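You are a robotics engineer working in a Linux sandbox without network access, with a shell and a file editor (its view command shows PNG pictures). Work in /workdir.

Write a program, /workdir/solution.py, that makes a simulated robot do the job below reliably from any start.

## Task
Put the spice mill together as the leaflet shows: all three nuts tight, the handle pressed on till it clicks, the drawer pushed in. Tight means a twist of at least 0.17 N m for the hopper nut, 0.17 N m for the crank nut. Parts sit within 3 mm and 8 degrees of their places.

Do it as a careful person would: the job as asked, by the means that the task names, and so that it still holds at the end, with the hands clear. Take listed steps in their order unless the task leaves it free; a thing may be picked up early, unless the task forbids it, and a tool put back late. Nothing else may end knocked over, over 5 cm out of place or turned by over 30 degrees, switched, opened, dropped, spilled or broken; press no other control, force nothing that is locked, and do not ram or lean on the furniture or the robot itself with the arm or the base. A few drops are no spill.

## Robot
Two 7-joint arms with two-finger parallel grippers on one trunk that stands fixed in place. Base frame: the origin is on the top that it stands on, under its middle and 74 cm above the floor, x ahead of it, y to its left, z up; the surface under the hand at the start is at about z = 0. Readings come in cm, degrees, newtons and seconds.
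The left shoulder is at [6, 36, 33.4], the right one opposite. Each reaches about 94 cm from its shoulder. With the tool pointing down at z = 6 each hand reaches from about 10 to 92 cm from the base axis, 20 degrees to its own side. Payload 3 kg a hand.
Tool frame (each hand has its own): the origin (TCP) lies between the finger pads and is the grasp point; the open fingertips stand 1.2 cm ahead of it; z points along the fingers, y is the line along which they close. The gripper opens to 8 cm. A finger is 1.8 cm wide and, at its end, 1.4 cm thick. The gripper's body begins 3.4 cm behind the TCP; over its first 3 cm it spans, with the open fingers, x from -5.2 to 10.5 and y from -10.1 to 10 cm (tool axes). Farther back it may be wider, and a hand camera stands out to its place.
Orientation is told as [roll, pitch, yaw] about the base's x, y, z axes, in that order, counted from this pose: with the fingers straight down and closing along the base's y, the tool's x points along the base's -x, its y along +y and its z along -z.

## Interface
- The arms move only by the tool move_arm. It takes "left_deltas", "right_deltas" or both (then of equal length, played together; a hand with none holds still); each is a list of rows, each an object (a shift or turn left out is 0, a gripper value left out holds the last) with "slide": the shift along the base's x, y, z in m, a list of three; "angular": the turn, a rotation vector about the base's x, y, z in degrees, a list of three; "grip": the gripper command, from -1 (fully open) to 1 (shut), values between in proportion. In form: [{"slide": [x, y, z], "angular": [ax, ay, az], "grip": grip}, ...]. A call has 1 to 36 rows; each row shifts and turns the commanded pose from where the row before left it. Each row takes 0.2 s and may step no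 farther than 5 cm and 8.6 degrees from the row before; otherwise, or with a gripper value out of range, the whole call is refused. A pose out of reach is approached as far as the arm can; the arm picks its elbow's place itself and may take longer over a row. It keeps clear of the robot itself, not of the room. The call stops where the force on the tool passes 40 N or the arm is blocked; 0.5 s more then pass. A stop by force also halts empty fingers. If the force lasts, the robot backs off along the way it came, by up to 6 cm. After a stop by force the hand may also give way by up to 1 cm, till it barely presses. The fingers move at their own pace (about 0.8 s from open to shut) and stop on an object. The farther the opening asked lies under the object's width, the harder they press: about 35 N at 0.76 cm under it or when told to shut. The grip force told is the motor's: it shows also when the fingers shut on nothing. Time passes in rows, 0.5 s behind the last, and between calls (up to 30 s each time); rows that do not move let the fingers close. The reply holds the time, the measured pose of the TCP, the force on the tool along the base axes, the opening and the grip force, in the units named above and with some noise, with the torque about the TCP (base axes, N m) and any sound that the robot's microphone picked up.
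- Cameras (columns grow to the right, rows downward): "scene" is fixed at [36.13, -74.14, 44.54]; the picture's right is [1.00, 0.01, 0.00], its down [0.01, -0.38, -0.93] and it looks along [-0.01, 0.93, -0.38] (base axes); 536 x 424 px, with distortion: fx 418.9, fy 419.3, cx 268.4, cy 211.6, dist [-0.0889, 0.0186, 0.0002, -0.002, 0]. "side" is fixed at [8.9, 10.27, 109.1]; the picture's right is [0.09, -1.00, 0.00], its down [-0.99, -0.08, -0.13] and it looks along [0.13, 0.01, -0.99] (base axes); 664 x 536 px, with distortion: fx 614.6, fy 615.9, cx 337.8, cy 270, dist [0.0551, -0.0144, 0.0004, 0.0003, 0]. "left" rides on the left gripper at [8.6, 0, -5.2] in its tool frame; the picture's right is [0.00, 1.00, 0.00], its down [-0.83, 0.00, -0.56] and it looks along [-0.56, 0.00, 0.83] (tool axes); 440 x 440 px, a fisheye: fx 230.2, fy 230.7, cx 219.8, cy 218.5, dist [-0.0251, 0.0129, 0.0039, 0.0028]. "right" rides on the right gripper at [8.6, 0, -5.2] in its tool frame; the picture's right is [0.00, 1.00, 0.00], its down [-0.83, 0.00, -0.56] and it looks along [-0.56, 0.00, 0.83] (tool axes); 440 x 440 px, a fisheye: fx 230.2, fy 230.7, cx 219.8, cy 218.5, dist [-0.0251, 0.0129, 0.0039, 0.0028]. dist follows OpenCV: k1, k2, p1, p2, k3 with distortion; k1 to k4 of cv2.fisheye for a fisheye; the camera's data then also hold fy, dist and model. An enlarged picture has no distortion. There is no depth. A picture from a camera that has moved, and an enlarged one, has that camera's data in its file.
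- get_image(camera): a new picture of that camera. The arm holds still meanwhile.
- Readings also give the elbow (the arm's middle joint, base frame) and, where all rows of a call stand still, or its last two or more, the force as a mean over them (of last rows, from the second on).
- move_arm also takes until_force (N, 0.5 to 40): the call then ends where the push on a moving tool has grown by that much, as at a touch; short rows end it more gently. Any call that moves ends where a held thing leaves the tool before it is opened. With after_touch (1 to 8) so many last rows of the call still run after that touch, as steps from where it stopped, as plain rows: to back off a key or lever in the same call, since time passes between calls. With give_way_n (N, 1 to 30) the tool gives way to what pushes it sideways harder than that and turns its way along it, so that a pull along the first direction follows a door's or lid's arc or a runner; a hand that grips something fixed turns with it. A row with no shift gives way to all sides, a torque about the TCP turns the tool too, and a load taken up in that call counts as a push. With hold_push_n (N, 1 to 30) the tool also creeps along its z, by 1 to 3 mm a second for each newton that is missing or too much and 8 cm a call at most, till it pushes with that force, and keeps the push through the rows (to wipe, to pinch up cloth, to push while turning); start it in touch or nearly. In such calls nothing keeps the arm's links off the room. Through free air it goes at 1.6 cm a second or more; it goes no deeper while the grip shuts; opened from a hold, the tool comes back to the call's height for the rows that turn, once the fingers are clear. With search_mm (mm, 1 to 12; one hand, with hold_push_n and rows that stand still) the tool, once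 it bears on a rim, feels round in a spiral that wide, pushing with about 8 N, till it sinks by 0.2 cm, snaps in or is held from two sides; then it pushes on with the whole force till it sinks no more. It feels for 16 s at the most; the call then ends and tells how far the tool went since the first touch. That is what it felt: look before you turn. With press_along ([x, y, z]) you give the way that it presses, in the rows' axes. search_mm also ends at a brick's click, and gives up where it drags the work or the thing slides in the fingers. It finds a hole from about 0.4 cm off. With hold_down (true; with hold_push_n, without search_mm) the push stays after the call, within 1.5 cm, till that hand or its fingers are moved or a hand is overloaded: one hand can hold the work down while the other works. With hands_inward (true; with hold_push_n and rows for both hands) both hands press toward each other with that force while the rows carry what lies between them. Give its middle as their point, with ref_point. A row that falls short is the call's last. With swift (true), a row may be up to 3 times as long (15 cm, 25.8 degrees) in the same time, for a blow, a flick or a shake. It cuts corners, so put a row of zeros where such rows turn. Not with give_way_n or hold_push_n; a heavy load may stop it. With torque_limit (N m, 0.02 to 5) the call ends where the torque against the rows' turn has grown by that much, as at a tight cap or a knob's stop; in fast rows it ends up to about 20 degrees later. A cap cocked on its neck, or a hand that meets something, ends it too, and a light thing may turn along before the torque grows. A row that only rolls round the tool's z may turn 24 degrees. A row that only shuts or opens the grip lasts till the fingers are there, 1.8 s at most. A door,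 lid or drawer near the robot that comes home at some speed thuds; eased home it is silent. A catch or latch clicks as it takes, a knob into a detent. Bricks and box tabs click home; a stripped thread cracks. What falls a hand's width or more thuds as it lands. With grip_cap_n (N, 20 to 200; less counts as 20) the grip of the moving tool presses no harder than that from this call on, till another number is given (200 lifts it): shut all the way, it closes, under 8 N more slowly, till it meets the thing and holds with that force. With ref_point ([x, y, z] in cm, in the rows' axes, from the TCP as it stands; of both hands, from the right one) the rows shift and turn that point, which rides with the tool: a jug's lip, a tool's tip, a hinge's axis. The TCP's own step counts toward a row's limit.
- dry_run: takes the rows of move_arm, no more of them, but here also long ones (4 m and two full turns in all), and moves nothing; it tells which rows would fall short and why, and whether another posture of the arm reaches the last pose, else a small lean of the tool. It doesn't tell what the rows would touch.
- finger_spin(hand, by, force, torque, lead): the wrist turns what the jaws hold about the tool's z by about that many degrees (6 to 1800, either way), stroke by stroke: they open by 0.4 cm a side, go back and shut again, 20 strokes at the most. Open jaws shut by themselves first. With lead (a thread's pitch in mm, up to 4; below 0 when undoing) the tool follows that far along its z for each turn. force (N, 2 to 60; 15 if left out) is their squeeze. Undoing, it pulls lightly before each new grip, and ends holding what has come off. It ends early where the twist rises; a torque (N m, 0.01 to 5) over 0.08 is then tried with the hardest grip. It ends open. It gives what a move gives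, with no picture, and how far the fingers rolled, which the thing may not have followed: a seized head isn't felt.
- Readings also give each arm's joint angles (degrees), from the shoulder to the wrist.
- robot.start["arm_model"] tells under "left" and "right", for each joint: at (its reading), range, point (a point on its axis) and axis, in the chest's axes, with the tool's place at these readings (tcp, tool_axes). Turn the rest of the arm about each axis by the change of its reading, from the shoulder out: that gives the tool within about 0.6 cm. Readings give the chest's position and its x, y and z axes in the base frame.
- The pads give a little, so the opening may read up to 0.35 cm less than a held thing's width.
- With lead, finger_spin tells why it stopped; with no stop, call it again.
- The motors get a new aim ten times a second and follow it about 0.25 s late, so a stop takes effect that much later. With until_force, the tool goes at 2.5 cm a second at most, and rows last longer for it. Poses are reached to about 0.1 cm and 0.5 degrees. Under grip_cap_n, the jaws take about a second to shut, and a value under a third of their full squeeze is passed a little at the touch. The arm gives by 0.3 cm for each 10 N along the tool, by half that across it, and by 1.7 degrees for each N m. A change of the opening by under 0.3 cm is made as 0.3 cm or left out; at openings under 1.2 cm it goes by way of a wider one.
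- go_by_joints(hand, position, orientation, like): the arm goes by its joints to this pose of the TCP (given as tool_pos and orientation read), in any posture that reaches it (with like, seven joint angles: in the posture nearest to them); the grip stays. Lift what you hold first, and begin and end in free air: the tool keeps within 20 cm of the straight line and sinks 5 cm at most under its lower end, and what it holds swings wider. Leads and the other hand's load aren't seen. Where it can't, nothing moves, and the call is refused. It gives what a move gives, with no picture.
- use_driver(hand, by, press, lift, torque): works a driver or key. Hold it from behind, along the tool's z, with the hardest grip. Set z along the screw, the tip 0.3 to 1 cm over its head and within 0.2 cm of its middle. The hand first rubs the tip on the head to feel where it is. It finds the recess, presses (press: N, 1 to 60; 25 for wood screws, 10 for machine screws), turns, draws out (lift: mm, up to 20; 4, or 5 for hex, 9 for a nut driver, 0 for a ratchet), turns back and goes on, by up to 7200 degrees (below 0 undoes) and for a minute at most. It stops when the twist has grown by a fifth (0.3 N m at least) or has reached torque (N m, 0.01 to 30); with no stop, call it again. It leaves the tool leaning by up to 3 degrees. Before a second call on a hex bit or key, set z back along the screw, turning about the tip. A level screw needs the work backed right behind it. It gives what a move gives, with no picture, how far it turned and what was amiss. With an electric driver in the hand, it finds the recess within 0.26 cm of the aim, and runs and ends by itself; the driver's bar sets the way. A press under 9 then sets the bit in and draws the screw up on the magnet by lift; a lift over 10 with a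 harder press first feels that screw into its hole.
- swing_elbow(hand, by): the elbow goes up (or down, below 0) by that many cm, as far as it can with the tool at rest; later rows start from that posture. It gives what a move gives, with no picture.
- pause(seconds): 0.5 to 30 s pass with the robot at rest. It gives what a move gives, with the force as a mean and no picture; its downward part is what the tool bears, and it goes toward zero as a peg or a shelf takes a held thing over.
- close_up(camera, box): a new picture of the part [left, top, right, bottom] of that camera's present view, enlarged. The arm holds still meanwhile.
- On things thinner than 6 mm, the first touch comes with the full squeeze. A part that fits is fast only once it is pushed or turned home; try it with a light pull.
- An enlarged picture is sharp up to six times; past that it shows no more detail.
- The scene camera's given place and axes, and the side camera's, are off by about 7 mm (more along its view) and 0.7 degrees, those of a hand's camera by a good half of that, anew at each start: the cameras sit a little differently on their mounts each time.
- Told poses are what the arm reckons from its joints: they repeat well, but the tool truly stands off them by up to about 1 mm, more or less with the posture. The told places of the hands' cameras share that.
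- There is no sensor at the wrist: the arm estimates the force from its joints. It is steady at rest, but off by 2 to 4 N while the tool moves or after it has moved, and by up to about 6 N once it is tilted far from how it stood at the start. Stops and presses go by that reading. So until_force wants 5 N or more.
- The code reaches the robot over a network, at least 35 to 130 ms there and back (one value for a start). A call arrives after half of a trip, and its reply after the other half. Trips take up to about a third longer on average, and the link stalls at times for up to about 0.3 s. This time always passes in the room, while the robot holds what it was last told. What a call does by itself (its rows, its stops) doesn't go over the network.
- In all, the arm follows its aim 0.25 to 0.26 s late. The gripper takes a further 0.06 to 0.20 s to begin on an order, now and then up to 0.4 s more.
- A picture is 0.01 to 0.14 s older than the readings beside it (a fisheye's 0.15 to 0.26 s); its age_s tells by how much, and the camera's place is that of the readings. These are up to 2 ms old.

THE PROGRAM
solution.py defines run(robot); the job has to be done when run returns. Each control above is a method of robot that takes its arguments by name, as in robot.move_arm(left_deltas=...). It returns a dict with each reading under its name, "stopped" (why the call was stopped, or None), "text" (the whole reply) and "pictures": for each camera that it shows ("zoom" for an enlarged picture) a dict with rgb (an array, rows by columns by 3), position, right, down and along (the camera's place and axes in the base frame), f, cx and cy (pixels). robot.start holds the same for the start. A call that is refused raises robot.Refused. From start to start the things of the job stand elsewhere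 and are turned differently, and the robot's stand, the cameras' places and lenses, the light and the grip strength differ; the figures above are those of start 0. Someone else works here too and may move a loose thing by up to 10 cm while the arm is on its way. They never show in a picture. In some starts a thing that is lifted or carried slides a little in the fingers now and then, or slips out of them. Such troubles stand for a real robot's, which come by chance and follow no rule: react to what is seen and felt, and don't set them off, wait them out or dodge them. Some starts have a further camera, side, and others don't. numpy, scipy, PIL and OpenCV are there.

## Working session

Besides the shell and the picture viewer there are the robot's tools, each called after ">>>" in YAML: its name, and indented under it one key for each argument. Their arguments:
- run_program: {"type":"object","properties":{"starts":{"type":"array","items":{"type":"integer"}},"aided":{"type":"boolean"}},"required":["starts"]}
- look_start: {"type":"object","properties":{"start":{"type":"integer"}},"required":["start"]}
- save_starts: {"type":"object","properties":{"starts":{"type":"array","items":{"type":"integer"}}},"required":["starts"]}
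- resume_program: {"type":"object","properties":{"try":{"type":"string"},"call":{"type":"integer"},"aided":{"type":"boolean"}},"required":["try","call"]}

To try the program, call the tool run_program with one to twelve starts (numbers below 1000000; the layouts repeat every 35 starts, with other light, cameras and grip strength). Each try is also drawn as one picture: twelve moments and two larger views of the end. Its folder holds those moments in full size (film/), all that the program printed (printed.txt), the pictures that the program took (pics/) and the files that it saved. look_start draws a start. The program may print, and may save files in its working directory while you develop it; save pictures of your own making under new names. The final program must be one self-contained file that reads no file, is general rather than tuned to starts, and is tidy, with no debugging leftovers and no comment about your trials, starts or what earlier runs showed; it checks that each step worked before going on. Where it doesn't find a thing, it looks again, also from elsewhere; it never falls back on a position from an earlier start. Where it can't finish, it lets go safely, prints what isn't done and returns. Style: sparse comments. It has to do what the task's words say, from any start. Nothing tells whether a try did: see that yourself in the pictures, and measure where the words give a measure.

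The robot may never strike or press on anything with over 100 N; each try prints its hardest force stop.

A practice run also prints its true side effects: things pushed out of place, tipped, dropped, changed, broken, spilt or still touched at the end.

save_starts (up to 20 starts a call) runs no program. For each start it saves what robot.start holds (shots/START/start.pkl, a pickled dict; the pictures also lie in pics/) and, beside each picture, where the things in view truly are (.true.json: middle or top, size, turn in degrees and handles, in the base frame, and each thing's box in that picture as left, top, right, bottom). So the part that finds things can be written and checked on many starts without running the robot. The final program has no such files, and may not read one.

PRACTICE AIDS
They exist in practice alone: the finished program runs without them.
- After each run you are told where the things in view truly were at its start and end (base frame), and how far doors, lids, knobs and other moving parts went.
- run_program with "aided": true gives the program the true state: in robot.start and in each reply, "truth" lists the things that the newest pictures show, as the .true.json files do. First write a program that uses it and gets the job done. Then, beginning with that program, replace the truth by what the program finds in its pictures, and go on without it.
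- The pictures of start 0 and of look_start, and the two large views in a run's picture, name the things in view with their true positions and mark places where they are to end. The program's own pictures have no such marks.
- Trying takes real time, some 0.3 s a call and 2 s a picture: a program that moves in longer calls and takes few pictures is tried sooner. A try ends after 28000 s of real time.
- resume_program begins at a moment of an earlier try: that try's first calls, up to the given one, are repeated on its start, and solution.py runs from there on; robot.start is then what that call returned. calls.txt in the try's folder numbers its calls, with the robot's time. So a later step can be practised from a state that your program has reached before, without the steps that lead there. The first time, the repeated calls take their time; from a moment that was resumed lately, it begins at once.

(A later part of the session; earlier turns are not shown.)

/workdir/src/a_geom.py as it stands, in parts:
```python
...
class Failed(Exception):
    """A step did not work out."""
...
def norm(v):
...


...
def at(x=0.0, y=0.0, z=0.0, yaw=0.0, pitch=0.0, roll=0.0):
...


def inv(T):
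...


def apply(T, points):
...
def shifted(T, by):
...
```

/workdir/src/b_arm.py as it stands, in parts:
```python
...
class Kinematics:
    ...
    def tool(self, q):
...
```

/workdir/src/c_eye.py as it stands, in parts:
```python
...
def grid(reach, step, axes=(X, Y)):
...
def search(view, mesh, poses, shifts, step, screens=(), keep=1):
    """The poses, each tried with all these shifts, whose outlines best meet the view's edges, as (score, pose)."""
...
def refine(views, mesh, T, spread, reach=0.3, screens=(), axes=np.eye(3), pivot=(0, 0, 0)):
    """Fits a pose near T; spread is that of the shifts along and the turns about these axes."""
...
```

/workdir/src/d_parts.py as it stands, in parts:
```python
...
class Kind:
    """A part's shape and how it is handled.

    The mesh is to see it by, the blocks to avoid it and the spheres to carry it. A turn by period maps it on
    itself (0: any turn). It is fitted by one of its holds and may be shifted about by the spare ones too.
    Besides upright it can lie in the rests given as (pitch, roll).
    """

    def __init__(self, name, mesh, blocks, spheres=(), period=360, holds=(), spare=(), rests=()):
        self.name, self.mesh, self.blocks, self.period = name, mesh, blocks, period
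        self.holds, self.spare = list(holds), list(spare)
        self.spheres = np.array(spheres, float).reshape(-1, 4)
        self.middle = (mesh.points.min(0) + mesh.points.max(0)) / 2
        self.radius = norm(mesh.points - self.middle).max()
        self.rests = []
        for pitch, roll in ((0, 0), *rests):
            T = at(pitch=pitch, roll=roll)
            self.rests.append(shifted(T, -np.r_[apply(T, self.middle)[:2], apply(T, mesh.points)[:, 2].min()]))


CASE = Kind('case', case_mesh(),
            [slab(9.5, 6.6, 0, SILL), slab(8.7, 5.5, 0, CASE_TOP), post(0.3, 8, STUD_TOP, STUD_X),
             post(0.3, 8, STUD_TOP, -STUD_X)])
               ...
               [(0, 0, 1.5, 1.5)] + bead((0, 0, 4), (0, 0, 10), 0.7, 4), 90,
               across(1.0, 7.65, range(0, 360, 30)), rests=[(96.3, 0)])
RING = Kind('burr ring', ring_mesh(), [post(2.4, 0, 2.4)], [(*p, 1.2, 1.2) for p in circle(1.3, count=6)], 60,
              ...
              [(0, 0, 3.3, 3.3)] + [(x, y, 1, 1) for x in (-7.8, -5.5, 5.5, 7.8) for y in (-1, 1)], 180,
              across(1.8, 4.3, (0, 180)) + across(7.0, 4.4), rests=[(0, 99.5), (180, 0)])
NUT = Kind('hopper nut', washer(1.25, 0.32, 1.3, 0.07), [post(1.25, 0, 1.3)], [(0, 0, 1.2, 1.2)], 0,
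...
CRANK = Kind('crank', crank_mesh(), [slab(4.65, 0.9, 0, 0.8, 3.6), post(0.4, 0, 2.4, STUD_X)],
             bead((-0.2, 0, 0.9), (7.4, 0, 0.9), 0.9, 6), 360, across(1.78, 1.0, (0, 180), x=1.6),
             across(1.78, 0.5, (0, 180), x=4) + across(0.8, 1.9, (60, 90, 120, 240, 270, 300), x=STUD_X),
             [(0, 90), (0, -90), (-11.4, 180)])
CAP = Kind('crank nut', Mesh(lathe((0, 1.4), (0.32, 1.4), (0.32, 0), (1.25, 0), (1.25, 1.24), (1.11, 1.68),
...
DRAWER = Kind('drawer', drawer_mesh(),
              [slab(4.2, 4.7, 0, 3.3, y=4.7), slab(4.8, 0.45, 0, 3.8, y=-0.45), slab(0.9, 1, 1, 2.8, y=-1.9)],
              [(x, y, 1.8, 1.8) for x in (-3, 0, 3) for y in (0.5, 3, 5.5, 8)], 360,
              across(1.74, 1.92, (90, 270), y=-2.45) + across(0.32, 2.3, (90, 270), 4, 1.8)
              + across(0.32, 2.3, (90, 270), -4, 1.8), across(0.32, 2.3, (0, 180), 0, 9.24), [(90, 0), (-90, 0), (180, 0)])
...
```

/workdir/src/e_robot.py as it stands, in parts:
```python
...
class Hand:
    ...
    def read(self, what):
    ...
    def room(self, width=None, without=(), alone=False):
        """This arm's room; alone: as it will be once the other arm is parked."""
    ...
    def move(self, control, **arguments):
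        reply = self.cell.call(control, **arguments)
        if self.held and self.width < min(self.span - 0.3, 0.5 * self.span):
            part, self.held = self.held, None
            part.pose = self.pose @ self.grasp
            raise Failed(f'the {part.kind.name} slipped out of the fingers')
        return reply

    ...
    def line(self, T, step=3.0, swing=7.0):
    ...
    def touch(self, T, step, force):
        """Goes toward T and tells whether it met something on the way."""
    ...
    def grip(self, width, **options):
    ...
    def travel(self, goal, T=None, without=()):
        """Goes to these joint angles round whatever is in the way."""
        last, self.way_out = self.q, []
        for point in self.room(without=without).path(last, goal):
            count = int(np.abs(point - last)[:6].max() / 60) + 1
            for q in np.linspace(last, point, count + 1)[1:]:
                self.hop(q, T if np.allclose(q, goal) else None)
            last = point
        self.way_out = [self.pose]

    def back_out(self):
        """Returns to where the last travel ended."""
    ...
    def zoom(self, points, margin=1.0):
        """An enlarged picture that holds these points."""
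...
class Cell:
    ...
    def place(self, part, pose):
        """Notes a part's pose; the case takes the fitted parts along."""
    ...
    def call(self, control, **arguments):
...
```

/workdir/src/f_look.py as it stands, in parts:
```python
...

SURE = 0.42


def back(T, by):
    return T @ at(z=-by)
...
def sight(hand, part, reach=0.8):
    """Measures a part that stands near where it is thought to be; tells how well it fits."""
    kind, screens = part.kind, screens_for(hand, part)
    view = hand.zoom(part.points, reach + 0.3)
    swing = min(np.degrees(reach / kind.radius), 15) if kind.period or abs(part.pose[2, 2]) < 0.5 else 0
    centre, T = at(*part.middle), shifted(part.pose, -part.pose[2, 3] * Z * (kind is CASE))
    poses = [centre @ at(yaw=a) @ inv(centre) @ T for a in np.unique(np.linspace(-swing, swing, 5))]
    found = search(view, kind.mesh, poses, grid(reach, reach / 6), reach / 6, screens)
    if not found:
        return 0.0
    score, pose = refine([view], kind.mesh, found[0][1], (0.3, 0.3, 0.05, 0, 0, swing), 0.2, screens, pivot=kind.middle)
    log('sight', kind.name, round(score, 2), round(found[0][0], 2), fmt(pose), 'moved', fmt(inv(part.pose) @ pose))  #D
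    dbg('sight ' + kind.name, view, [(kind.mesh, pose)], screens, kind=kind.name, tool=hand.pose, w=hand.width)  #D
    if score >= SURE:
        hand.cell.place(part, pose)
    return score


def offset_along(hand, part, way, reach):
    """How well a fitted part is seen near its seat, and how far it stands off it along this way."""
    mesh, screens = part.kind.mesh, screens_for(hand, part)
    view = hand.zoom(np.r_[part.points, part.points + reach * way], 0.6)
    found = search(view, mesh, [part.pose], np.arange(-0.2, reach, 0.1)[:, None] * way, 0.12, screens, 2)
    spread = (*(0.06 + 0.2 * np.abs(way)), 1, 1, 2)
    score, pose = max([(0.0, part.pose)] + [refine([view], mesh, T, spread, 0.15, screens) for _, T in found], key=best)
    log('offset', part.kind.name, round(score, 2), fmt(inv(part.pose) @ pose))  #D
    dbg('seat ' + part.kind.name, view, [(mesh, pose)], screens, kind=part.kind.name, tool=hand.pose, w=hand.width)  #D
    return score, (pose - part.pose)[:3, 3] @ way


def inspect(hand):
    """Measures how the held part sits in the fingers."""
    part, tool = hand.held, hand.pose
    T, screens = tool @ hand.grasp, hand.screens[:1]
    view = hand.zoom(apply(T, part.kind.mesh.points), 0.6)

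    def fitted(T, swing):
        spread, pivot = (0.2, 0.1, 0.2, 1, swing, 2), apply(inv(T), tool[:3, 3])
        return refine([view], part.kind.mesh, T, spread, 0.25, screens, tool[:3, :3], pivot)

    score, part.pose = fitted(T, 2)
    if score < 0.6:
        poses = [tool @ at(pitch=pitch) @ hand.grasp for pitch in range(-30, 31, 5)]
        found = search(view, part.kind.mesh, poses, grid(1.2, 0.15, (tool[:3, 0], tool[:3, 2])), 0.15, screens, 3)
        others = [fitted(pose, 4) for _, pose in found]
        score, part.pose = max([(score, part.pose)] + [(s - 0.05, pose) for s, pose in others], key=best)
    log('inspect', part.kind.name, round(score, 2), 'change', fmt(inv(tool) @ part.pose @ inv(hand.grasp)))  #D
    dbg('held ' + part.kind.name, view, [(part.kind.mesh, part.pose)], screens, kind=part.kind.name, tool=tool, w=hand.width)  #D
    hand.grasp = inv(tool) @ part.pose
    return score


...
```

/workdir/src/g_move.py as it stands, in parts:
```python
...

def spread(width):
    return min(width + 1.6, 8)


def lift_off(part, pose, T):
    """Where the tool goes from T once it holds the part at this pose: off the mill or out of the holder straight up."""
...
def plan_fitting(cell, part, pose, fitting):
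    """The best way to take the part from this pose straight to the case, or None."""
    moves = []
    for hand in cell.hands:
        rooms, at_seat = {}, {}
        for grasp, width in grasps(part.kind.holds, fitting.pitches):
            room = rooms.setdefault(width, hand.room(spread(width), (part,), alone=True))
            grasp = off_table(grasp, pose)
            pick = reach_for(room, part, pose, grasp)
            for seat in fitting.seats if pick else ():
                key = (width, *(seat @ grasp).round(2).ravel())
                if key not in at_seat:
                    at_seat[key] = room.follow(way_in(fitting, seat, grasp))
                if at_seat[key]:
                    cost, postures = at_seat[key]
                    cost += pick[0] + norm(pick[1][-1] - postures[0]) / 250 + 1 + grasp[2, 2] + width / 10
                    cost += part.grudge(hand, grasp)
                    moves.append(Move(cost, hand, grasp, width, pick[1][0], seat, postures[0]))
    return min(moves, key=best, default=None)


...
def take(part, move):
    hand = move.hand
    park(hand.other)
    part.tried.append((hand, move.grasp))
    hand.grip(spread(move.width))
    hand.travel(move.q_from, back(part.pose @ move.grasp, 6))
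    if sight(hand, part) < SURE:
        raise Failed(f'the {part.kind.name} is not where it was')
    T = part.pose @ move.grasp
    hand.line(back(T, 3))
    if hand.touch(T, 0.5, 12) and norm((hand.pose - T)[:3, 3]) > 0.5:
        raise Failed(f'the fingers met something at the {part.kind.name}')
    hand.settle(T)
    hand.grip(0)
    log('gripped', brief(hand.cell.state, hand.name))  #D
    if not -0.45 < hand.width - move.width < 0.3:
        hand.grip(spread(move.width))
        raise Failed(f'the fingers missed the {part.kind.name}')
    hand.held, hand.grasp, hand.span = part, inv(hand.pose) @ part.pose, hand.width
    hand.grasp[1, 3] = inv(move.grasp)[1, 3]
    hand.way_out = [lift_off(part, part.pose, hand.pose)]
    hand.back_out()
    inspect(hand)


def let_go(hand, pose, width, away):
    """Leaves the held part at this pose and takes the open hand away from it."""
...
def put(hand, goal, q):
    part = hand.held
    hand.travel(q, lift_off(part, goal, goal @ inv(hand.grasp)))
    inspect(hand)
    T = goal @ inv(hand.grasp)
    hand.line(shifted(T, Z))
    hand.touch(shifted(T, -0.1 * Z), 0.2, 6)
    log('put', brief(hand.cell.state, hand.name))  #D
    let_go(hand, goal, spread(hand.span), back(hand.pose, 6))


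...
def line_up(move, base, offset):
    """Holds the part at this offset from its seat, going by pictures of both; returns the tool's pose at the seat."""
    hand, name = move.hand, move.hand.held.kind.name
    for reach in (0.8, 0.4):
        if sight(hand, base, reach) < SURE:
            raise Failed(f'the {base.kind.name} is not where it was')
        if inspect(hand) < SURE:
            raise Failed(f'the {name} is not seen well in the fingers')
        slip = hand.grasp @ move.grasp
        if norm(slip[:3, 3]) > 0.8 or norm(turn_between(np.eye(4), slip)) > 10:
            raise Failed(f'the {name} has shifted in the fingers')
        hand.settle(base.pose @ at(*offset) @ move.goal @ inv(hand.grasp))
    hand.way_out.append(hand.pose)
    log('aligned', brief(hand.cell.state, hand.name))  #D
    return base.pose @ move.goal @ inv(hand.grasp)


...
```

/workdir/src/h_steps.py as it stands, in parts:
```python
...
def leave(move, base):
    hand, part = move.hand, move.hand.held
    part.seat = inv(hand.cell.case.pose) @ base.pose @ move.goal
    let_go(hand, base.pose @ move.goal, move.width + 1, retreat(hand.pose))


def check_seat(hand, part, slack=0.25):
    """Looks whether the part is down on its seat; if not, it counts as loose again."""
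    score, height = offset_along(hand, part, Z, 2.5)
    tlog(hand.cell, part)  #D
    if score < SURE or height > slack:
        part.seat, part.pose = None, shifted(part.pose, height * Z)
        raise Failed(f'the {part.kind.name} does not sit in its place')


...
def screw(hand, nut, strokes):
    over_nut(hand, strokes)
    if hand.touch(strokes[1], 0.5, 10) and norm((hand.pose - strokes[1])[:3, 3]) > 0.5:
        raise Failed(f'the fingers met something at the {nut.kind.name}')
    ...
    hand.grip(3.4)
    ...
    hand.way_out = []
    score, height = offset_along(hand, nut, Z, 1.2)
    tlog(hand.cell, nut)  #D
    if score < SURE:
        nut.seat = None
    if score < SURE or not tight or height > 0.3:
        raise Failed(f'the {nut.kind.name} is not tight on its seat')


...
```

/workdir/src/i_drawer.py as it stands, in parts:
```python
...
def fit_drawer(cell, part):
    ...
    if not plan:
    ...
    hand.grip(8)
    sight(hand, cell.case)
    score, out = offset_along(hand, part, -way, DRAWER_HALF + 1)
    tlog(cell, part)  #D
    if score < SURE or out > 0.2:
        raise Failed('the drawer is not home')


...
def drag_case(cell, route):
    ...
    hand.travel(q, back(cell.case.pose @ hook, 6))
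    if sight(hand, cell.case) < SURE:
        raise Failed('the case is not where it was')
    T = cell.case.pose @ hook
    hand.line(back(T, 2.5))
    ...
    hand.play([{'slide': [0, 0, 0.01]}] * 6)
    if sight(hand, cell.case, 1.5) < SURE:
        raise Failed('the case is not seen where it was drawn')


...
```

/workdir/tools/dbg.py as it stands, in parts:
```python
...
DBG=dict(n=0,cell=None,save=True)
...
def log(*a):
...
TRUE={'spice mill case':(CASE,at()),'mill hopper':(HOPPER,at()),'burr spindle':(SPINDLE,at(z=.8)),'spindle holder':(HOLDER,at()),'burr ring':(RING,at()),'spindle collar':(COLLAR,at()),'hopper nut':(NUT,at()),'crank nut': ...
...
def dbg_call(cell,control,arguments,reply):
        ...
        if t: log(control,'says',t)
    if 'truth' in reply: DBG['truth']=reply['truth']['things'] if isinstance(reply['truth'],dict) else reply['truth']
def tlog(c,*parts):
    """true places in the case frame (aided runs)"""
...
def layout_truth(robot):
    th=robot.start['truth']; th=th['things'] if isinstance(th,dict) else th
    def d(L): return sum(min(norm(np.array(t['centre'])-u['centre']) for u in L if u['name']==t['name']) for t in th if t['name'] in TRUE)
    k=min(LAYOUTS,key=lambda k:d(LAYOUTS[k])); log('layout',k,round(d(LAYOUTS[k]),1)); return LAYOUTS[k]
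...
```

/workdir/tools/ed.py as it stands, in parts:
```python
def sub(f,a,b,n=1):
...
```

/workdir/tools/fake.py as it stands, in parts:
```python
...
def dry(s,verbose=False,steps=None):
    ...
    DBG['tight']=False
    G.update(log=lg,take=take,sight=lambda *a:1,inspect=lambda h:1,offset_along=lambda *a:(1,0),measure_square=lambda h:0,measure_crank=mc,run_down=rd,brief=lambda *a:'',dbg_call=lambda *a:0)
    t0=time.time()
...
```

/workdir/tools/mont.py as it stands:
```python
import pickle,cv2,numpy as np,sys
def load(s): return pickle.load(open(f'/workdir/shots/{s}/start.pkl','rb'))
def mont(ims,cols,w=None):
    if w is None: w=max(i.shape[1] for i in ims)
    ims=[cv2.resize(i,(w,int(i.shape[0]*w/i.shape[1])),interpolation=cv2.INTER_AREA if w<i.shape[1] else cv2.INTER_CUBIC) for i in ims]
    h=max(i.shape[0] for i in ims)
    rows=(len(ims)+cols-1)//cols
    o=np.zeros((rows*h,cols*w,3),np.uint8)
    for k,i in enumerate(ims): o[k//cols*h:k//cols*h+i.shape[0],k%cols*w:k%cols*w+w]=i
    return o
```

```bash
cd /workdir; sed -i "s/for u in L if u\['name'\]==t\['name'\]) for t in th if t\['name'\] in TRUE)/for u in L if u['name']==t['name']) for t in th if t['name'] in TRUE and 'holder' not in t['name'])/" tools/dbg.py; cut -c1-230 runs/031_start20/log.txt | head -24; echo; cut -c1-230 runs/031_start21/log.txt | head -75
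```

```text
[0s #0] layout 20 0.0
[41s #42] calibrated left [ 0.242 -0.048 -0.264 -0.002 -0.337 -0.363  0.016  0.065  0.464] 0.87
[58s #53] calibrated right [ 0.213  0.324  0.276 -0.187  0.242  0.003  0.038  0.091 -0.388] 0.88
[60s #54] CHECKPOINT cal
[60s #54] STEP room round the case
[62s #55] CHECKPOINT 1
[62s #55] STEP spindle in its bearing
[62s #55] fit plan spindle right 0.59 1.0 [0.   0.12 7.98] ypr[90. 20.  0.]
[69s #58] sight spindle 0.43 0.57 [31.9  13.14  0.78] ypr[-70.4   0.    0. ] moved [ 0.09  0.08 -0.02] ypr[0.6 0.  0. ]
[74s #63] gripped pos[32.02, 13.17, 8.71] o[0.4, 19.9, 20.0] F[-0.1, -1.2, 0.4] M[0.23, 0.08, 0.12] w0.97 g38.6
[76s #64] FAILED the spindle slipped out of the fingers
[83s #72] REFOUND {'name': 'spice mill case', 'centre': [38.9, -9.4, 5.3], 'size': [19.0, 13.2, 10.5], 'yaw': -143.0, 'tilt': 0, 'foot_top_z': [0.0, 10.5]} thought [39.  -9.6  5.4]
[83s #72] REFOUND {'name': 'burr spindle', 'centre': [37.3, -48.0, 35.8], 'size': [2.6, 2.6, 10.8], 'yaw': -86.0, 'tilt': 11, 'foot_top_z': [30.2, 41.4]} thought [31.8 13.2 11.2]
[83s #72] fit plan spindle right 0.55 1.0 [0. 0. 8.] ypr[-150.    0.    0.]
[86s #73] move_arm says ['heard: thud']
[90s #76] sight spindle 0.06 0.06 [32.61 13.39  5.83] ypr[-52.4   0.    0. ] moved [ 0.06  0.81 -0.01] ypr[18.  0.  0.]
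[90s #76] FAILED the spindle is not where it was
[97s #83] REFOUND {'name': 'spice mill case', 'centre': [38.9, -9.4, 5.3], 'size': [19.0, 13.2, 10.5], 'yaw': -143.0, 'tilt': 0, 'foot_top_z': [0.0, 10.5]} thought [38.9 -9.4  5.4]
[97s #83] REFOUND {'name': 'burr spindle', 'centre': [44.1, -47.4, 0.9], 'size': [2.6, 2.6, 10.8], 'yaw': -96.0, 'tilt': 96, 'foot_top_z': [-1.2, 2.9]} thought [31.8 13.2 11.2]
[97s #83] fit plan spindle right 0.92 1.0 [0. 0. 8.] ypr[150.   0.   0.]
[102s #86] sight spindle 0.09 0.08 [ 44.26 -48.14   0.8 ] ypr[-92.5   0.    0. ] moved [0.72 0.24 0.  ] ypr[3.5 0.  0. ]
[102s #86] FAILED the spindle is not where it was
[106s #92] REFOUND {'name': 'spice mill case', 'centre': [38.9, -9.4, 5.3], 'size': [19.0, 13.2, 10.5], 'yaw': -143.0, 'tilt': 0, 'foot_top_z': [0.0, 10.5]} thought [38.9 -9.4  5.4]
[106s #92] REFOUND {'name': 'burr spindle', 'centre': [44.1, -47.4, 0.9], 'size': [2.6, 2.6, 10.8], 'yaw': -96.0, 'tilt': 96, 'foot_top_z': [-1.2, 2.9]} thought [ 44.1 -47.4   6.2]

[0s #0] layout 21 0.0
[39s #42] calibrated left [ 0.096 -0.027 -0.588 -0.094 -0.137  0.141 -0.154 -0.037  0.214] 0.86
[56s #53] calibrated right [-0.252  0.29  -0.826 -0.31   0.456  0.788  0.059 -0.015 -0.117] 0.82
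[57s #54] CHECKPOINT cal
[57s #54] STEP room round the case
[59s #55] CHECKPOINT 1
[59s #55] STEP spindle in its bearing
[59s #55] fit plan spindle right 0.61 1.0 [0. 0. 8.] ypr[60.  0.  0.]
[67s #58] sight spindle 0.39 0.49 [26.83 10.08  0.8 ] ypr[-79.2   0.    0. ] moved [0.13 0.01 0.  ] ypr[2.8 0.  0. ]
[67s #58] FAILED the spindle is not where it was
[75s #67] REFOUND {'name': 'spice mill case', 'centre': [34.8, -8.1, 5.3], 'size': [19.0, 13.2, 10.5], 'yaw': 1.0, 'tilt': 0, 'foot_top_z': [0.0, 10.5]} thought [34.7 -8.2  5.4]
[75s #67] REFOUND {'name': 'burr spindle', 'centre': [26.8, 10.2, 6.2], 'size': [2.6, 2.6, 10.8], 'yaw': -82.0, 'tilt': 0, 'foot_top_z': [0.8, 11.6]} thought [26.8 10.2  6.2]
[75s #67] fit plan spindle right 0.61 1.0 [0. 0. 8.] ypr[90.  0.  0.]
[81s #71] sight spindle 0.33 0.44 [26.75 10.17  0.81] ypr[-82.6   0.    0. ] moved [ 0.02 -0.05  0.01] ypr[-0.6  0.   0. ]
[81s #71] FAILED the spindle is not where it was
[88s #78] REFOUND {'name': 'spice mill case', 'centre': [34.8, -8.1, 5.3], 'size': [19.0, 13.2, 10.5], 'yaw': 1.0, 'tilt': 0, 'foot_top_z': [0.0, 10.5]} thought [34.8 -8.1  5.4]
[88s #78] REFOUND {'name': 'burr spindle', 'centre': [26.8, 10.2, 6.2], 'size': [2.6, 2.6, 10.8], 'yaw': -82.0, 'tilt': 0, 'foot_top_z': [0.8, 11.6]} thought [26.8 10.2  6.2]
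[88s #78] fit plan spindle right 0.61 1.0 [0. 0. 8.] ypr[-150.    0.    0.]
[95s #82] sight spindle 0.41 0.52 [26.81 10.32  0.83] ypr[-78.7   0.    0. ] moved [-0.12  0.03  0.03] ypr[3.3 0.  0. ]
[95s #82] FAILED the spindle is not where it was
[102s #89] REFOUND {'name': 'spice mill case', 'centre': [34.8, -8.1, 5.3], 'size': [19.0, 13.2, 10.5], 'yaw': 1.0, 'tilt': 0, 'foot_top_z': [0.0, 10.5]} thought [34.8 -8.1  5.4]
[102s #89] REFOUND {'name': 'burr spindle', 'centre': [26.8, 10.2, 6.2], 'size': [2.6, 2.6, 10.8], 'yaw': -82.0, 'tilt': 0, 'foot_top_z': [0.8, 11.6]} thought [26.8 10.2  6.2]
[102s #89] fit plan spindle right 0.61 1.0 [0. 0. 8.] ypr[-90.   0.   0.]
[108s #93] sight spindle 0.51 0.53 [26.7  10.25  0.79] ypr[-78.6   0.    0. ] moved [-0.06 -0.1  -0.01] ypr[3.4 0.  0. ]
[114s #98] gripped pos[26.7, 10.24, 8.79] o[0.0, -0.1, -168.7] F[-2.8, -0.9, 2.8] M[0.23, -0.21, -0.04] w0.97 g25.9
[115s #100] inspect spindle 0.69 change [-0.11 -0.1  -0.02] ypr[ 0.7  0.7 -0.7]
[118s #103] sight case 0.8 0.68 [34.74 -8.19  0.04] ypr[1.2 0.  0. ] moved [-0.06 -0.09  0.04] ypr[0.2 0.  0. ]
[118s #104] inspect spindle 0.65 change [ 0.11  0.01 -0.03] ypr[ 0.9 -0.2 -0.2]
[119s #106] sight case 0.78 0.68 [34.8  -8.06  0.08] ypr[1.1 0.  0. ] moved [0.06 0.12 0.03] ypr[0. 0. 0.]
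[119s #107] inspect spindle 0.72 change [ 0.05 -0.02 -0.06] ypr[ 0.5 -0.6  0.1]
[123s #112] aligned pos[34.81, -8.19, 14.93] o[-0.8, 0.0, -177.0] F[-4.5, -2.6, 0.5] M[0.22, -0.42, -0.07] w0.97 g26.0
[126s #113] move_arm says ["stopped in row 11 (right hand): the force on the tool changed by as much as was asked; the commanded pose now lies on the row's line, as far along as the tool got"]
[126s #113] lowered [ 0.04 -0.03 -0.01] pos[34.8, -8.21, 13.42] o[-0.8, 0.1, -177.0] F[-3.4, -0.6, 0.1] M[0.1, -0.21, 0.25] w0.97 g26.5
[128s #116] offset spindle 0.69 [ 0.19 -0.06  0.08] ypr[-0.2 -0.8 -0.2]
[128s #117]   TRUE burr spindle rel [ 0.   0.  10.8] yaw -91 tilt 0 [5.4, 16.2]
[130s #118] CHECKPOINT 2
[130s #118] STEP burr ring in its pocket
[130s #118] fit plan burr ring left 1.83 4.2 [ 0.21 -0.12  2.  ] ypr[-30.  45.   0.]
[139s #124] sight burr ring 0.69 0.72 [39.81 14.55 -0.03] ypr[36.3  0.   0. ] moved [ 0.03  0.03 -0.03] ypr[0.3 0.  0. ]
[144s #128] gripped pos[40.06, 14.53, 1.98] o[0.1, 45.1, 6.1] F[-1.4, -2.0, -0.5] M[0.4, -0.08, 0.18] w4.17 g26.2
[146s #130] inspect burr ring 0.52 change [-0.04  0.06  0.05] ypr[0.2 0.4 0. ]
[148s #133] sight case 0.68 0.63 [34.83 -8.2   0.  ] ypr[1.6 0.  0. ] moved [ 0.02 -0.14 -0.07] ypr[0.4 0.  0. ]
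[148s #134] inspect burr ring 0.52 change [-0.09 -0.01  0.06] ypr[ 0.  -0.6  0.1]
[150s #136] sight case 0.71 0.67 [34.77 -8.25  0.  ] ypr[1.4 0.  0. ] moved [-0.06 -0.05 -0.  ] ypr[-0.1  0.   0. ]
[150s #137] inspect burr ring 0.6 change [ 0.07 -0.   -0.03] ypr[0.2 0.1 0.1]
[151s #138] aligned pos[35.01, -8.4, 11.34] o[1.0, 45.3, -28.1] F[-2.4, 0.4, -3.3] M[0.18, -0.14, -0.16] w4.17 g25.7
[154s #139] move_arm says ["stopped in row 9 (left hand): the force on the tool changed by as much as was asked; the commanded pose now lies on the row's line, as far along as the tool got"]
[154s #139] lowered [-0.    0.03  0.14] pos[34.97, -8.39, 10.4] o[0.7, 45.3, -28.1] F[-1.4, 0.9, -1.6] M[-0.04, -0.21, -0.01] w4.17 g25.9
[156s #142] offset burr ring 0.76 [ 0.02  0.01 -0.08] ypr[ 0.4  0.6 -0.1]
[156s #143]   TRUE burr ring rel [0.  0.  8.2] yaw 1 tilt 0 [7.0, 9.4]
[157s #144] CHECKPOINT 3
[157s #144] STEP hopper on the case
[157s #144] fit plan hopper right 2.2 1.8 [0.   0.   4.65] ypr[0. 0. 0.]
[167s #150] sight hopper 0.82 0.65 [21.85 25.04  0.11] ypr[120.7   0.    0. ] moved [0.06 0.02 0.11] ypr[-0.3  0.   0. ]
[176s #158] gripped pos[21.81, 24.69, 4.02] o[0.2, 0.2, 121.0] F[-2.6, 0.8, 1.7] M[-0.12, -0.28, 0.14] w1.79 g26.6
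[177s #160] inspect hopper 0.78 change [ 0.06 -0.16 -0.03] ypr[-0.1 -0.4 -0.8]
[179s #162] sight case 0.74 0.67 [34.73 -8.22 -0.01] ypr[1.2 0.  0. ] moved [-0.04  0.03 -0.01] ypr[-0.2  0.   0. ]
[179s #163] inspect hopper 0.77 change [-0.06 -0.09  0.07] ypr[ 0.  -0.1  0.1]
[179s #163] FAILED the hopper has shifted in the fingers
[183s #169] REFOUND {'name': 'spice mill case', 'centre': [34.8, -8.1, 5.3], 'size': [19.0, 13.2, 10.5], 'yaw': 1.0, 'tilt': 0, 'foot_top_z': [0.0, 10.5]} thought [34.7 -8.2  5.3]
[187s #172] inspect hopper 0.75 change [ 0.09 -0.02 -0.02] ypr[ 0.1  0.3 -0.1]
[189s #174] put pos[45.69, 22.23, 3.99] o[-0.4, 0.2, 30.4] F[-2.8, -1.8, 2.2] M[0.09, -0.3, 0.16] w1.79 g25.8
[196s #176] fit plan hopper left 1.41 1.8 [ 0.12 -0.    4.63] ypr[ 0. 20.  0.]
[205s #181] sight hopper 0.0 0.02 [46.4  21.34  0.  ] ypr[24.8  0.   0. ] moved [ 0.01 -0.77  0.  ] ypr[-5.2  0.   0. ]
[205s #181] FAILED the hopper is not where it was
[216s #189] REFOUND {'name': 'spice mill case', 'centre': [34.8, -8.1, 5.3], 'size': [19.0, 13.2, 10.5], 'yaw': 1.0, 'tilt': 0, 'foot_top_z': [0.0, 10.5]} thought [34.8 -8.1  5.4]
[216s #189] REFOUND {'name': 'mill hopper', 'centre': [36.3, -48.0, 40.3], 'size': [17.4, 7.2, 4.5], 'yaw': 0.0, 'tilt': 2, 'foot_top_z': [37.8, 42.8]} thought [46.  22.   2.2]
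[216s #189] fit plan hopper left 1.77 7.0 [ 0.06 -0.1   4.73] ypr[-60.  20.   0.]
[220s #192] sight hopper 0.0 0.0 [45.73 22.65 -0.  ] ypr[35.3  0.   0. ] moved [ 0.09  0.69 -0.  ] ypr[5.3 0.  0. ]
[220s #192] FAILED the hopper is not where it was
[224s #198] REFOUND {'name': 'spice mill case', 'centre': [34.8, -8.1, 5.3], 'size': [19.0, 13.2, 10.5], 'yaw': 1.0, 'tilt': 0, 'foot_top_z': [0.0, 10.5]} thought [34.8 -8.1  5.4]
[224s #198] REFOUND {'name': 'mill hopper', 'centre': [36.3, -48.0, 40.3], 'size': [17.4, 7.2, 4.5], 'yaw': 0.0, 'tilt': 2, 'foot_top_z': [37.7, 42.9]} thought [46.  22.   2.2]
[224s #198] fit plan hopper left 1.81 1.8 [ 0.12 -0.    4.63] ypr[ 0. 20.  0.]
[229s #201] sight hopper 0.02 0.02 [46.44 21.34  0.  ] ypr[23.9  0.   0. ] moved [ 0.06 -0.79  0.  ] ypr[-6.1  0.   0. ]
[229s #201] FAILED the hopper is not where it was
```

```bash
cd /workdir; sed -n 62,68p runs/031_start20/calls.txt | cut -c1-330; echo; sed -n 151,159p runs/031_start21/calls.txt | cut -c1-260; ls runs/031_start21/*.png | tr '\n' ' ' | sed 's/runs.031_start21.//g' | cut -c1-900; cat /tmp/all35.txt; python3 tools/m.py runs/031_start21 4 440 1 'd*sight_spindle.png'
```

```text
62 73.6 s move_arm
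63 74.5 s move_arm
64 75.9 s move_arm
65 76.7 s move_arm
66 77.4 s move_arm
67 78.4 s go_by_joints
68 80.8 s go_by_joints

151 168.3 s move_arm
152 170.3 s move_arm
153 171.0 s move_arm
154 171.8 s move_arm
155 172.7 s move_arm
156 173.5 s move_arm
157 174.2 s move_arm
158 175.5 s move_arm
159 176.9 s move_arm
d001_wide.png d002_far_burr_ring.png d003_far_hopper.png d004_wide.png d005_wide.png d006_far_spindle.png d007_far_collar.png d008_wide.png d009_wide.png d010_far_hopper_nut.png d011_far_hopper_nut_2.png d012_wide.png d013_far_crank.png d014_wide.png d015_far_handle.png d016_far_crank_nut.png d017_far_case.png d018_wide.png d019_far_drawer.png d020_sight_spindle.png d021_sight_spindle.png d022_sight_spindle.png d023_sight_spindle.png d024_held_spindle.png d025_sight_case.png d026_held_spindle.png d027_sight_case.png d028_held_spindle.png d029_seat_spindle.png d030_sight_burr_ring.png d031_held_burr_ring.png d032_sight_case.png d033_held_burr_ring.png d034_sight_case.png d035_held_burr_ring.png d036_seat_burr_ring.png d037_sight_hopper.png d038_held_hopper.png d039_sight_case.png d040_held_hopper.png d041_held_hopper.png d042_sight_hopper.png d043_sight_hopper.png d044_sight_hopper.png d0Traceback (most recent call last):
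  File "/workdir/tools/m.py", line 12, in <module>
    cv2.imwrite('/workdir/v/m.png',mont(ims,cols,w))
                                   ~~~~^^^^^^^^^^^^
  File "/workdir/tools/mont.py", line 6, in mont
    h=max(i.shape[0] for i in ims)
ValueError: max() iterable argument is empty
```

View /workdir/v/m.png

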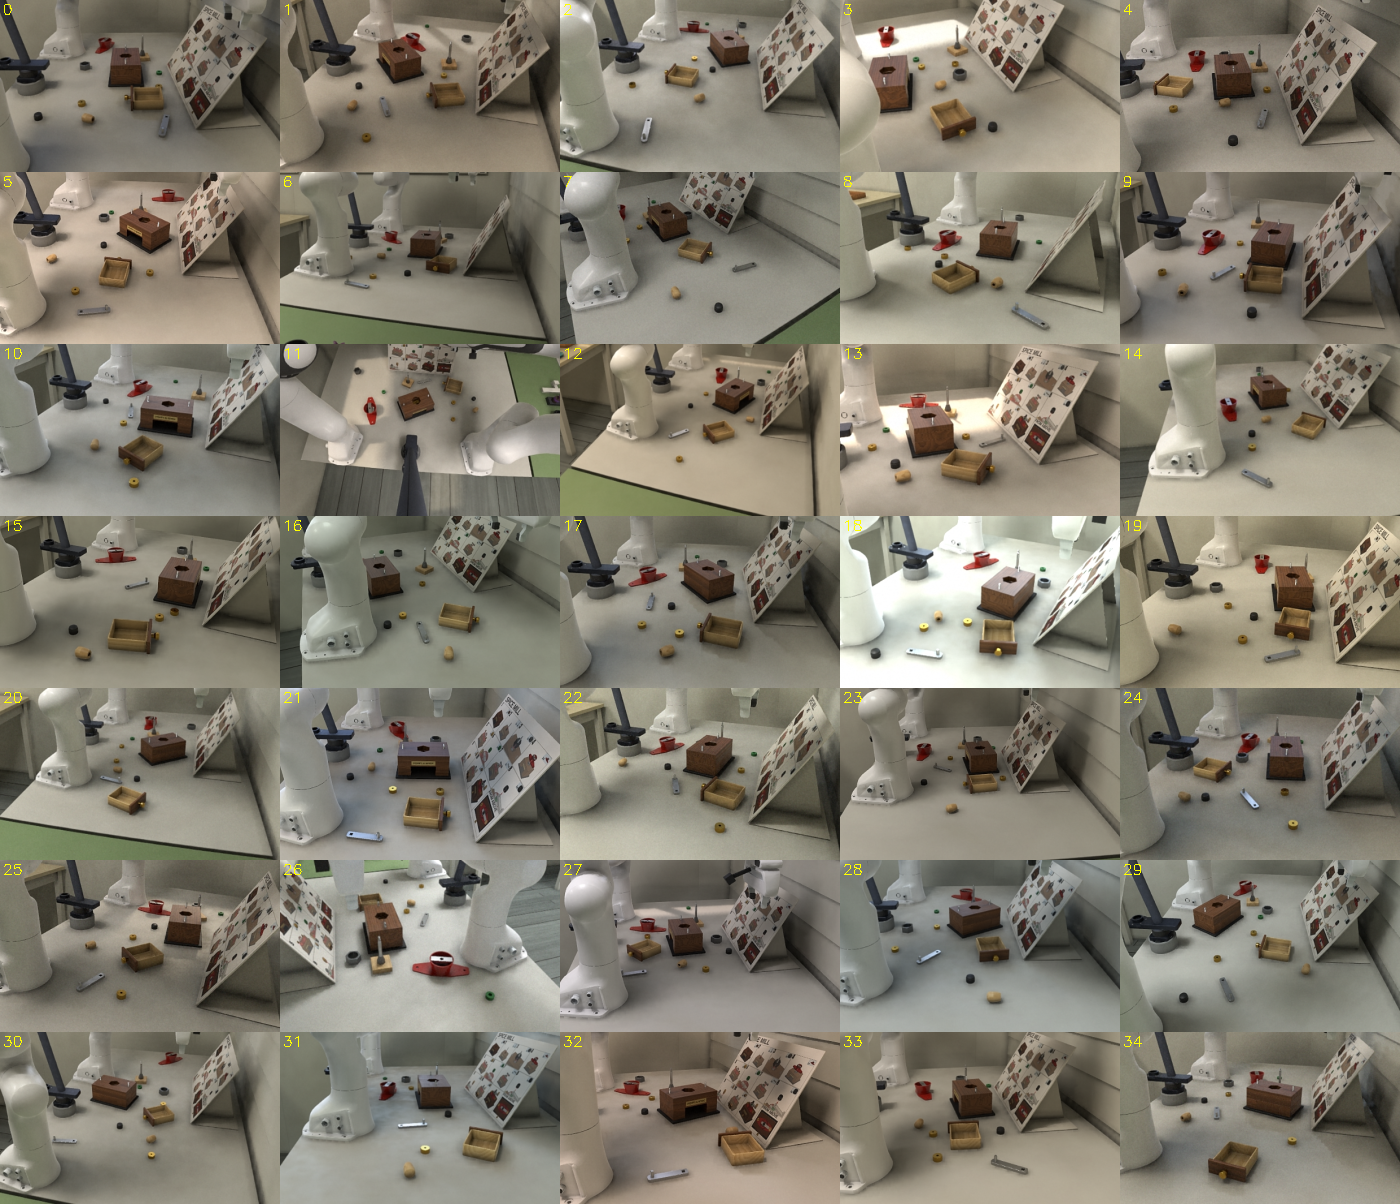

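```bash
cd /workdir; cat tools/m.py; python3 tools/m.py runs/031_start21 4 400 1 'd*sight_spindle'; ls runs/031_start20/film | head -20
```

```text
import sys,glob,os
sys.path.insert(0,'/workdir/tools')
from mont import *
# usage: m.py dir cols width gamma names...
d,cols,w,g=sys.argv[1],int(sys.argv[2]),int(sys.argv[3]),float(sys.argv[4])
ims=[]
for n in sys.argv[5:]:
    for f in sorted(glob.glob(f'{d}/{n}.png')):
        im=(255*(cv2.imread(f)/255.)**g).astype(np.uint8)
        im=cv2.resize(im,(w,int(im.shape[0]*w/im.shape[1])),interpolation=cv2.INTER_AREA if w<im.shape[1] else cv2.INTER_CUBIC)
        cv2.putText(im,f.replace(d,'')[:-4][-28:],(3,14),0,0.45,(0,255,255),1); ims.append(im)
cv2.imwrite('/workdir/v/m.png',mont(ims,cols,w))
00_0s.png
01_11s.png
02_29s.png
03_44s.png
04_64s.png
05_75s.png
06_89s.png
07_97s.png
08_111s.png
09_123s.png
10_132s.png
11_139s.png
```

View /workdir/v/m.png

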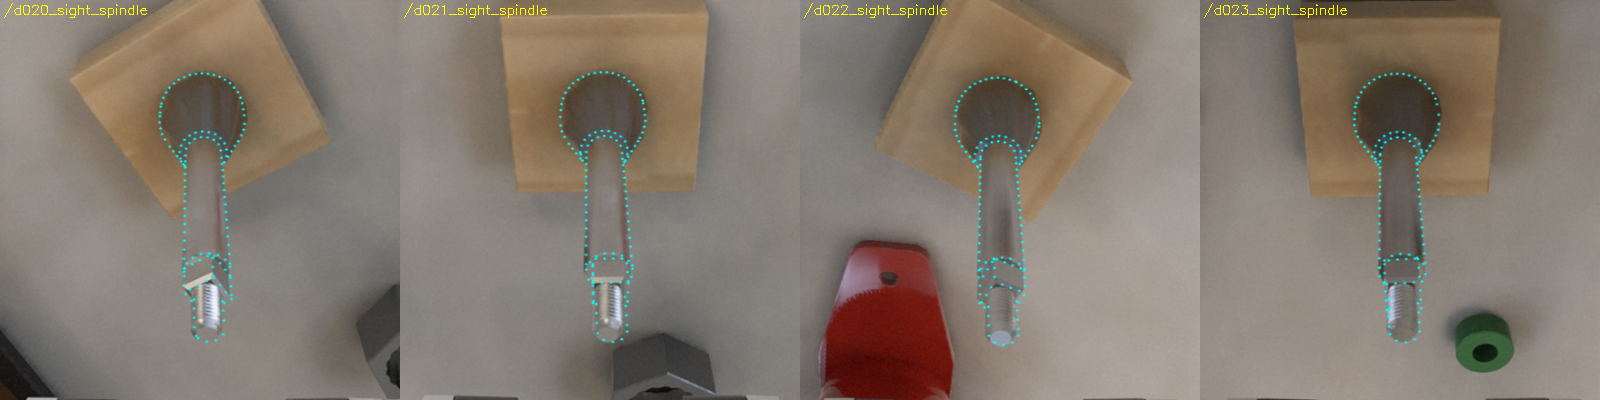

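```bash
cd /workdir/tools; cat /tmp/all35.txt; python3 - <<'E'
from ed import sub
sub('d_parts.py','''    Besides upright it can lie in the rests given as (pitch, roll).
    """

    def __init__(self, name, mesh, blocks, spheres=(), period=360, holds=(), spare=(), rests=()):
        self.name, self.mesh, self.blocks, self.period = name, mesh, blocks, period
''','''    Besides upright it can lie in the rests given as (pitch, roll). The jaws open by play round it, and it counts
    as seen where a share sure of its outline shows.
    """

    def __init__(self, name, mesh, blocks, spheres=(), period=360, holds=(), spare=(), rests=(), play=1.6, sure=0.42):
        self.name, self.mesh, self.blocks, self.period = name, mesh, blocks, period
        self.play, self.sure = play, sure
''')
sub('d_parts.py',"rests=[(96.3, 0)])","rests=[(96.3, 0)], sure=0.26)")
sub('d_parts.py',"rests=[(0, 99.5), (180, 0)])","rests=[(0, 99.5), (180, 0)], play=0.9)")
sub('d_parts.py',"[(0, 90), (0, -90), (-11.4, 180)])","[(0, 90), (0, -90), (-11.4, 180)], sure=0.3)")
sub('d_parts.py','''            self.rests.append(shifted(T, -np.r_[apply(T, self.middle)[:2], apply(T, mesh.points)[:, 2].min()]))
''','''            self.rests.append(shifted(T, -np.r_[apply(T, self.middle)[:2], apply(T, mesh.points)[:, 2].min()]))

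    def spread(self, width):
        return min(width + self.play, 8)
''')
sub('g_move.py','''def spread(width):
    return min(width + 1.6, 8)


''','')
sub('g_move.py',"hand.room(spread(","hand.room(part.kind.spread(",0)
sub('g_move.py',"hand.grip(spread(","hand.grip(part.kind.spread(",0)
sub('g_move.py',"let_go(hand, goal, spread(hand.span), back(hand.pose, 6))","let_go(hand, goal, part.kind.spread(hand.span), back(hand.pose, 6))")
sub('i_drawer.py',"hand.room(spread(width)","hand.room(DRAWER.spread(width)")
sub('h_steps.py',"move.width + 1, retreat","move.width + 0.9, retreat")
sub('f_look.py',"SURE = 0.42\n\n\n","")
sub('f_look.py','''    """Measures a part that stands near where it is thought to be; tells how well it fits."""''','''    """Measures a part that stands near where it is thought to be."""''')
sub('f_look.py','''    if not found:
        return 0.0
    score, pose = refine([view], kind.mesh, found[0][1], (0.3, 0.3, 0.05, 0, 0, swing), 0.2, screens, pivot=kind.middle)
''','''    score, pose = refine([view], kind.mesh, found[0][1] if found else T, (0.3, 0.3, 0.05, 0, 0, swing), 0.2, screens,
                         pivot=kind.middle)
''')
sub('f_look.py',"round(found[0][0], 2), ","")
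sub('f_look.py','''    if score >= SURE:
        hand.cell.place(part, pose)
    return score
''','''    if score < kind.sure:
        raise Failed(f'the {kind.name} is not where it was')
    hand.cell.place(part, pose)
''')
sub('f_look.py','''    """How well a fitted part is seen near its seat, and how far it stands off it along this way."""''','''    """How far a fitted part stands off its seat along this way; infinite if it is not seen there."""''')
sub('f_look.py',"    return score, (pose - part.pose)[:3, 3] @ way","    return (pose - part.pose)[:3, 3] @ way if score >= part.kind.sure else np.inf")
sub('f_look.py','''    """Measures how the held part sits in the fingers."""''','''    """Measures how the held part sits in the fingers, and tells whether it is seen well."""''')
sub('f_look.py','''    view = hand.zoom(apply(T, part.kind.mesh.points), 0.6)
''','''    points = apply(T, part.kind.mesh.points)
    view = hand.zoom(points, 0.6)
''')
sub('f_look.py','''    if score < 0.6:
        poses = [tool @ at(pitch=pitch) @ hand.grasp for pitch in range(-30, 31, 5)]
        found = search(view, part.kind.mesh, poses, grid(1.2, 0.15, (tool[:3, 0], tool[:3, 2])), 0.15, screens, 3)
        others = [fitted(pose, 4) for _, pose in found]
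        score, part.pose = max([(score, part.pose)] + [(s - 0.05, pose) for s, pose in others], key=best)
''','''    for enough, reach, swing in ((part.kind.sure + 0.18, 1.2, 30), (part.kind.sure, 4, 90)):
        if score < enough:
            view = view if reach < 2 else hand.zoom(points, reach)
            poses = [tool @ at(pitch=pitch) @ hand.grasp for pitch in range(-swing, swing + 1, 5)]
            found = search(view, part.kind.mesh, poses, grid(reach, 0.15, (tool[:3, 0], tool[:3, 2])), 0.15, screens, 3)
            others = [fitted(pose, 4) for _, pose in found]
            score, part.pose = max([(score, part.pose)] + [(s - 0.05, pose) for s, pose in others], key=best)
''')
sub('f_look.py','''    hand.grasp = inv(tool) @ part.pose
    return score
''','''    if score >= part.kind.sure:
        hand.grasp = inv(tool) @ part.pose
    return score >= part.kind.sure
''')
sub('g_move.py','''    if sight(hand, part) < SURE:
        raise Failed(f'the {part.kind.name} is not where it was')
''','''    sight(hand, part)
''')
sub('g_move.py','''        if sight(hand, base, reach) < SURE:
            raise Failed(f'the {base.kind.name} is not where it was')
        if inspect(hand) < SURE:''','''        sight(hand, base, reach)
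        if not inspect(hand):''')
sub('g_move.py','''    hand.line(shifted(T, Z))
    hand.touch(shifted(T, -0.1 * Z), 0.2, 6)
''','''    if not hand.touch(shifted(T, Z), 0.5, 10):
        hand.touch(shifted(T, -0.1 * Z), 0.2, 6)
''')
sub('h_steps.py','''    score, height = offset_along(hand, part, Z, 2.5)
    tlog(hand.cell, part)  #D
    if score < SURE or height > slack:
        part.seat, part.pose = None, shifted(part.pose, height * Z)
''','''    height = offset_along(hand, part, Z, 2.5)
    tlog(hand.cell, part)  #D
    if height > slack:
        part.seat, part.pose = None, shifted(part.pose, min(height, 2.5) * Z)
''')
sub('h_steps.py','''    score, height = offset_along(hand, nut, Z, 1.2)
    tlog(hand.cell, nut)  #D
    if score < SURE:
        nut.seat = None
    if score < SURE or not tight or height > 0.3:''','''    height = offset_along(hand, nut, Z, 1.2)
    tlog(hand.cell, nut)  #D
    if height == np.inf:
        nut.seat = None
    if not tight or height > 0.3:''')
sub('h_steps.py',"    if score < SURE:\n        raise Failed('the crank is not seen","    if score < CRANK.sure:\n        raise Failed('the crank is not seen")
sub('i_drawer.py',"    score, out = offset_along(","    out = offset_along(")
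sub('i_drawer.py',"if score < SURE or out > 0.2","if out > 0.2")
sub('i_drawer.py','''    if sight(hand, cell.case) < SURE:
        raise Failed('the case is not where it was')
''','''    sight(hand, cell.case)
''')
sub('i_drawer.py','''    if sight(hand, cell.case, 1.5) < SURE:
        raise Failed('the case is not seen where it was drawn')
''','''    sight(hand, cell.case, 1.5)
''')
sub('e_robot.py','''        if self.held and self.width < min(self.span - 0.3, 0.5 * self.span):
''','''        if self.held and abs(self.width - self.span) > 0.12: log('WIDTH', self.span, self.width)  #D
        if self.held and ('left the tool' in str(reply['stopped']) or self.width < min(0.15, self.span - 0.15)):
''')
sub('e_robot.py',"            last = point\n        self.way_out = [self.pose]\n","            last = point\n        self.way_out = [self.pose]\n        watch(self.cell)  #D\n")
sub('/workdir/tools/fake.py',"offset_along=lambda *a:(1,0)","offset_along=lambda *a:0,watch=lambda c:0")
s=open('dbg.py').read()
s=s.replace("def tlog(",'''def watch(c):
    if 'truth' in DBG and DBG.get('watch',True): c.call('get_image',camera='scene')
def moved(c,things):
    seen=DBG.setdefault('seen',[])
    for t in things:
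        same=[u for u in seen if u['name']==t['name']]; n=2 if t['name']=='hopper nut' else 1
        u=min(same,key=lambda u:norm(np.array(u['centre'])-t['centre']),default=None)
        d=norm(np.array(u['centre'])-t['centre']) if u else 99
        if len(same)<n and d>2: seen.append(dict(t)); continue
        mine=[p for p in c.parts.values() if p.kind is TRUE.get(t['name'],(0,))[0] and (p.tried or p.seat is not None)]
        if d>.7 and len(mine)<n and 'holder'!=t['name']: log('MOVED',t['name'],u['centre'],u['yaw'],'->',t['centre'],t['yaw'],t['tilt'],[h.pose[:3,3].round().tolist() for h in c.hands])
        if d<12 or n==1: u.update(t)
def tlog(''')
s=s.replace("if isinstance(reply['truth'],dict) else reply['truth']\n","if isinstance(reply['truth'],dict) else reply['truth']; moved(cell,DBG['truth'])\n",1)
open('dbg.py','w').write(s)
E
grep -n SURE ../src/*; cd ..; python3 tools/build.py tools/x_2.py; cat /tmp/f0.txt /tmp/f1.txt | sort -n | tr -d "'" | cut -c1-250
```

```text
2009 lines
0 ok [shift:burr ring]  15s 2958deg
1 ok ["room([[23,8],[31,-0]],[drawer])", aside:drawer, room([[23,8],[31,-0]],[]), slow:case:35, shift:crank, shift:handle]  53s 3440deg
2 ok ["room([[39,19],[27,19],[27,17]],[hoppernut])", aside:hopper nut, room([[39,19],[27,19],[27,17]],[]), shift:hopper, shift:hopper nut, shift:crank, shift:crank nut]  50s 3946deg
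3 ok ["room([[19,3],[27,5]],[handle,hoppernut])", aside:handle, "room([[19,3],[27,5]],[hoppernut])", aside:hopper nut, room([[19,3],[27,5]],[]), slow:case:26, shift:hopper, shift:crank]  50s 3497deg
4 ok [shift:hopper nut, shift:handle]  23s 2829deg
5 ok [shift:hopper nut, shift:handle]  23s 3562deg
6 ok [shift:hopper nut, shift:hopper nut, shift:crank]  28s 3609deg
7 ok [shift:burr ring, shift:hopper nut, shift:handle, shift:drawer]  40s 3561deg
8 ok [shift:hopper nut, shift:crank]  24s 3132deg
9 ok [shift:hopper nut, shift:handle]  27s 3319deg
10 ok [shift:crank, shift:crank nut, shift:handle]  28s 3458deg
11 ok ["room([[27,-1],[31,-7]],[drawer])", aside:drawer, room([[27,-1],[31,-7]],[]), slow:case:31, shift:crank, shift:handle, shift:drawer]  58s 3983deg
12 ok ["room([[40,-2],[32,-0]],[hoppernut])", aside:hopper nut, room([[40,-2],[32,-0]],[]), shift:hopper nut, shift:handle]  41s 3443deg
13 ok [shift:hopper nut]  20s 3451deg
14 ok [shift:hopper nut, shift:crank]  21s 3288deg
15 ok ["room([[42,4],[30,4]],[crank])", aside:crank, room([[42,4],[30,4]],[])]  29s 2999deg
16 FAIL crank nut tight: no way to bring the crank nut to its place ["room([[21,-10],[27,-18]],[hoppernut])", aside:hopper nut, room([[21,-10],[27,-18]],[]), shift:hopper nut, shift:crank]  35s 1752deg
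17 ok [room([[39,8],[33,6]],[])]  19s 3008deg
18 ok [shift:crank nut]  20s 3180deg
19 ok [shift:handle]  17s 2934deg
20 ok [shift:crank, shift:handle]  21s 3167deg
21 ok [shift:crank, shift:handle]  22s 3464deg
22 ok [shift:handle]  15s 3265deg
23 ok [shift:hopper, shift:hopper nut, shift:crank nut, shift:handle]  34s 3451deg
24 ok ["room([[38,7],[28,7]],[burrring,drawer,hopper])", aside:burr ring, "room([[38,7],[28,7]],[drawer,hopper])", aside:drawer, "room([[38,7],[28,7]],[hopper])", aside:hopper, room([[38,7],[28,7]],[]), slow:case:42, shift:handle]  59s 3331deg
26 ok [shift:burr ring, shift:hopper, shift:hopper nut, shift:collar]  30s 3558deg
```

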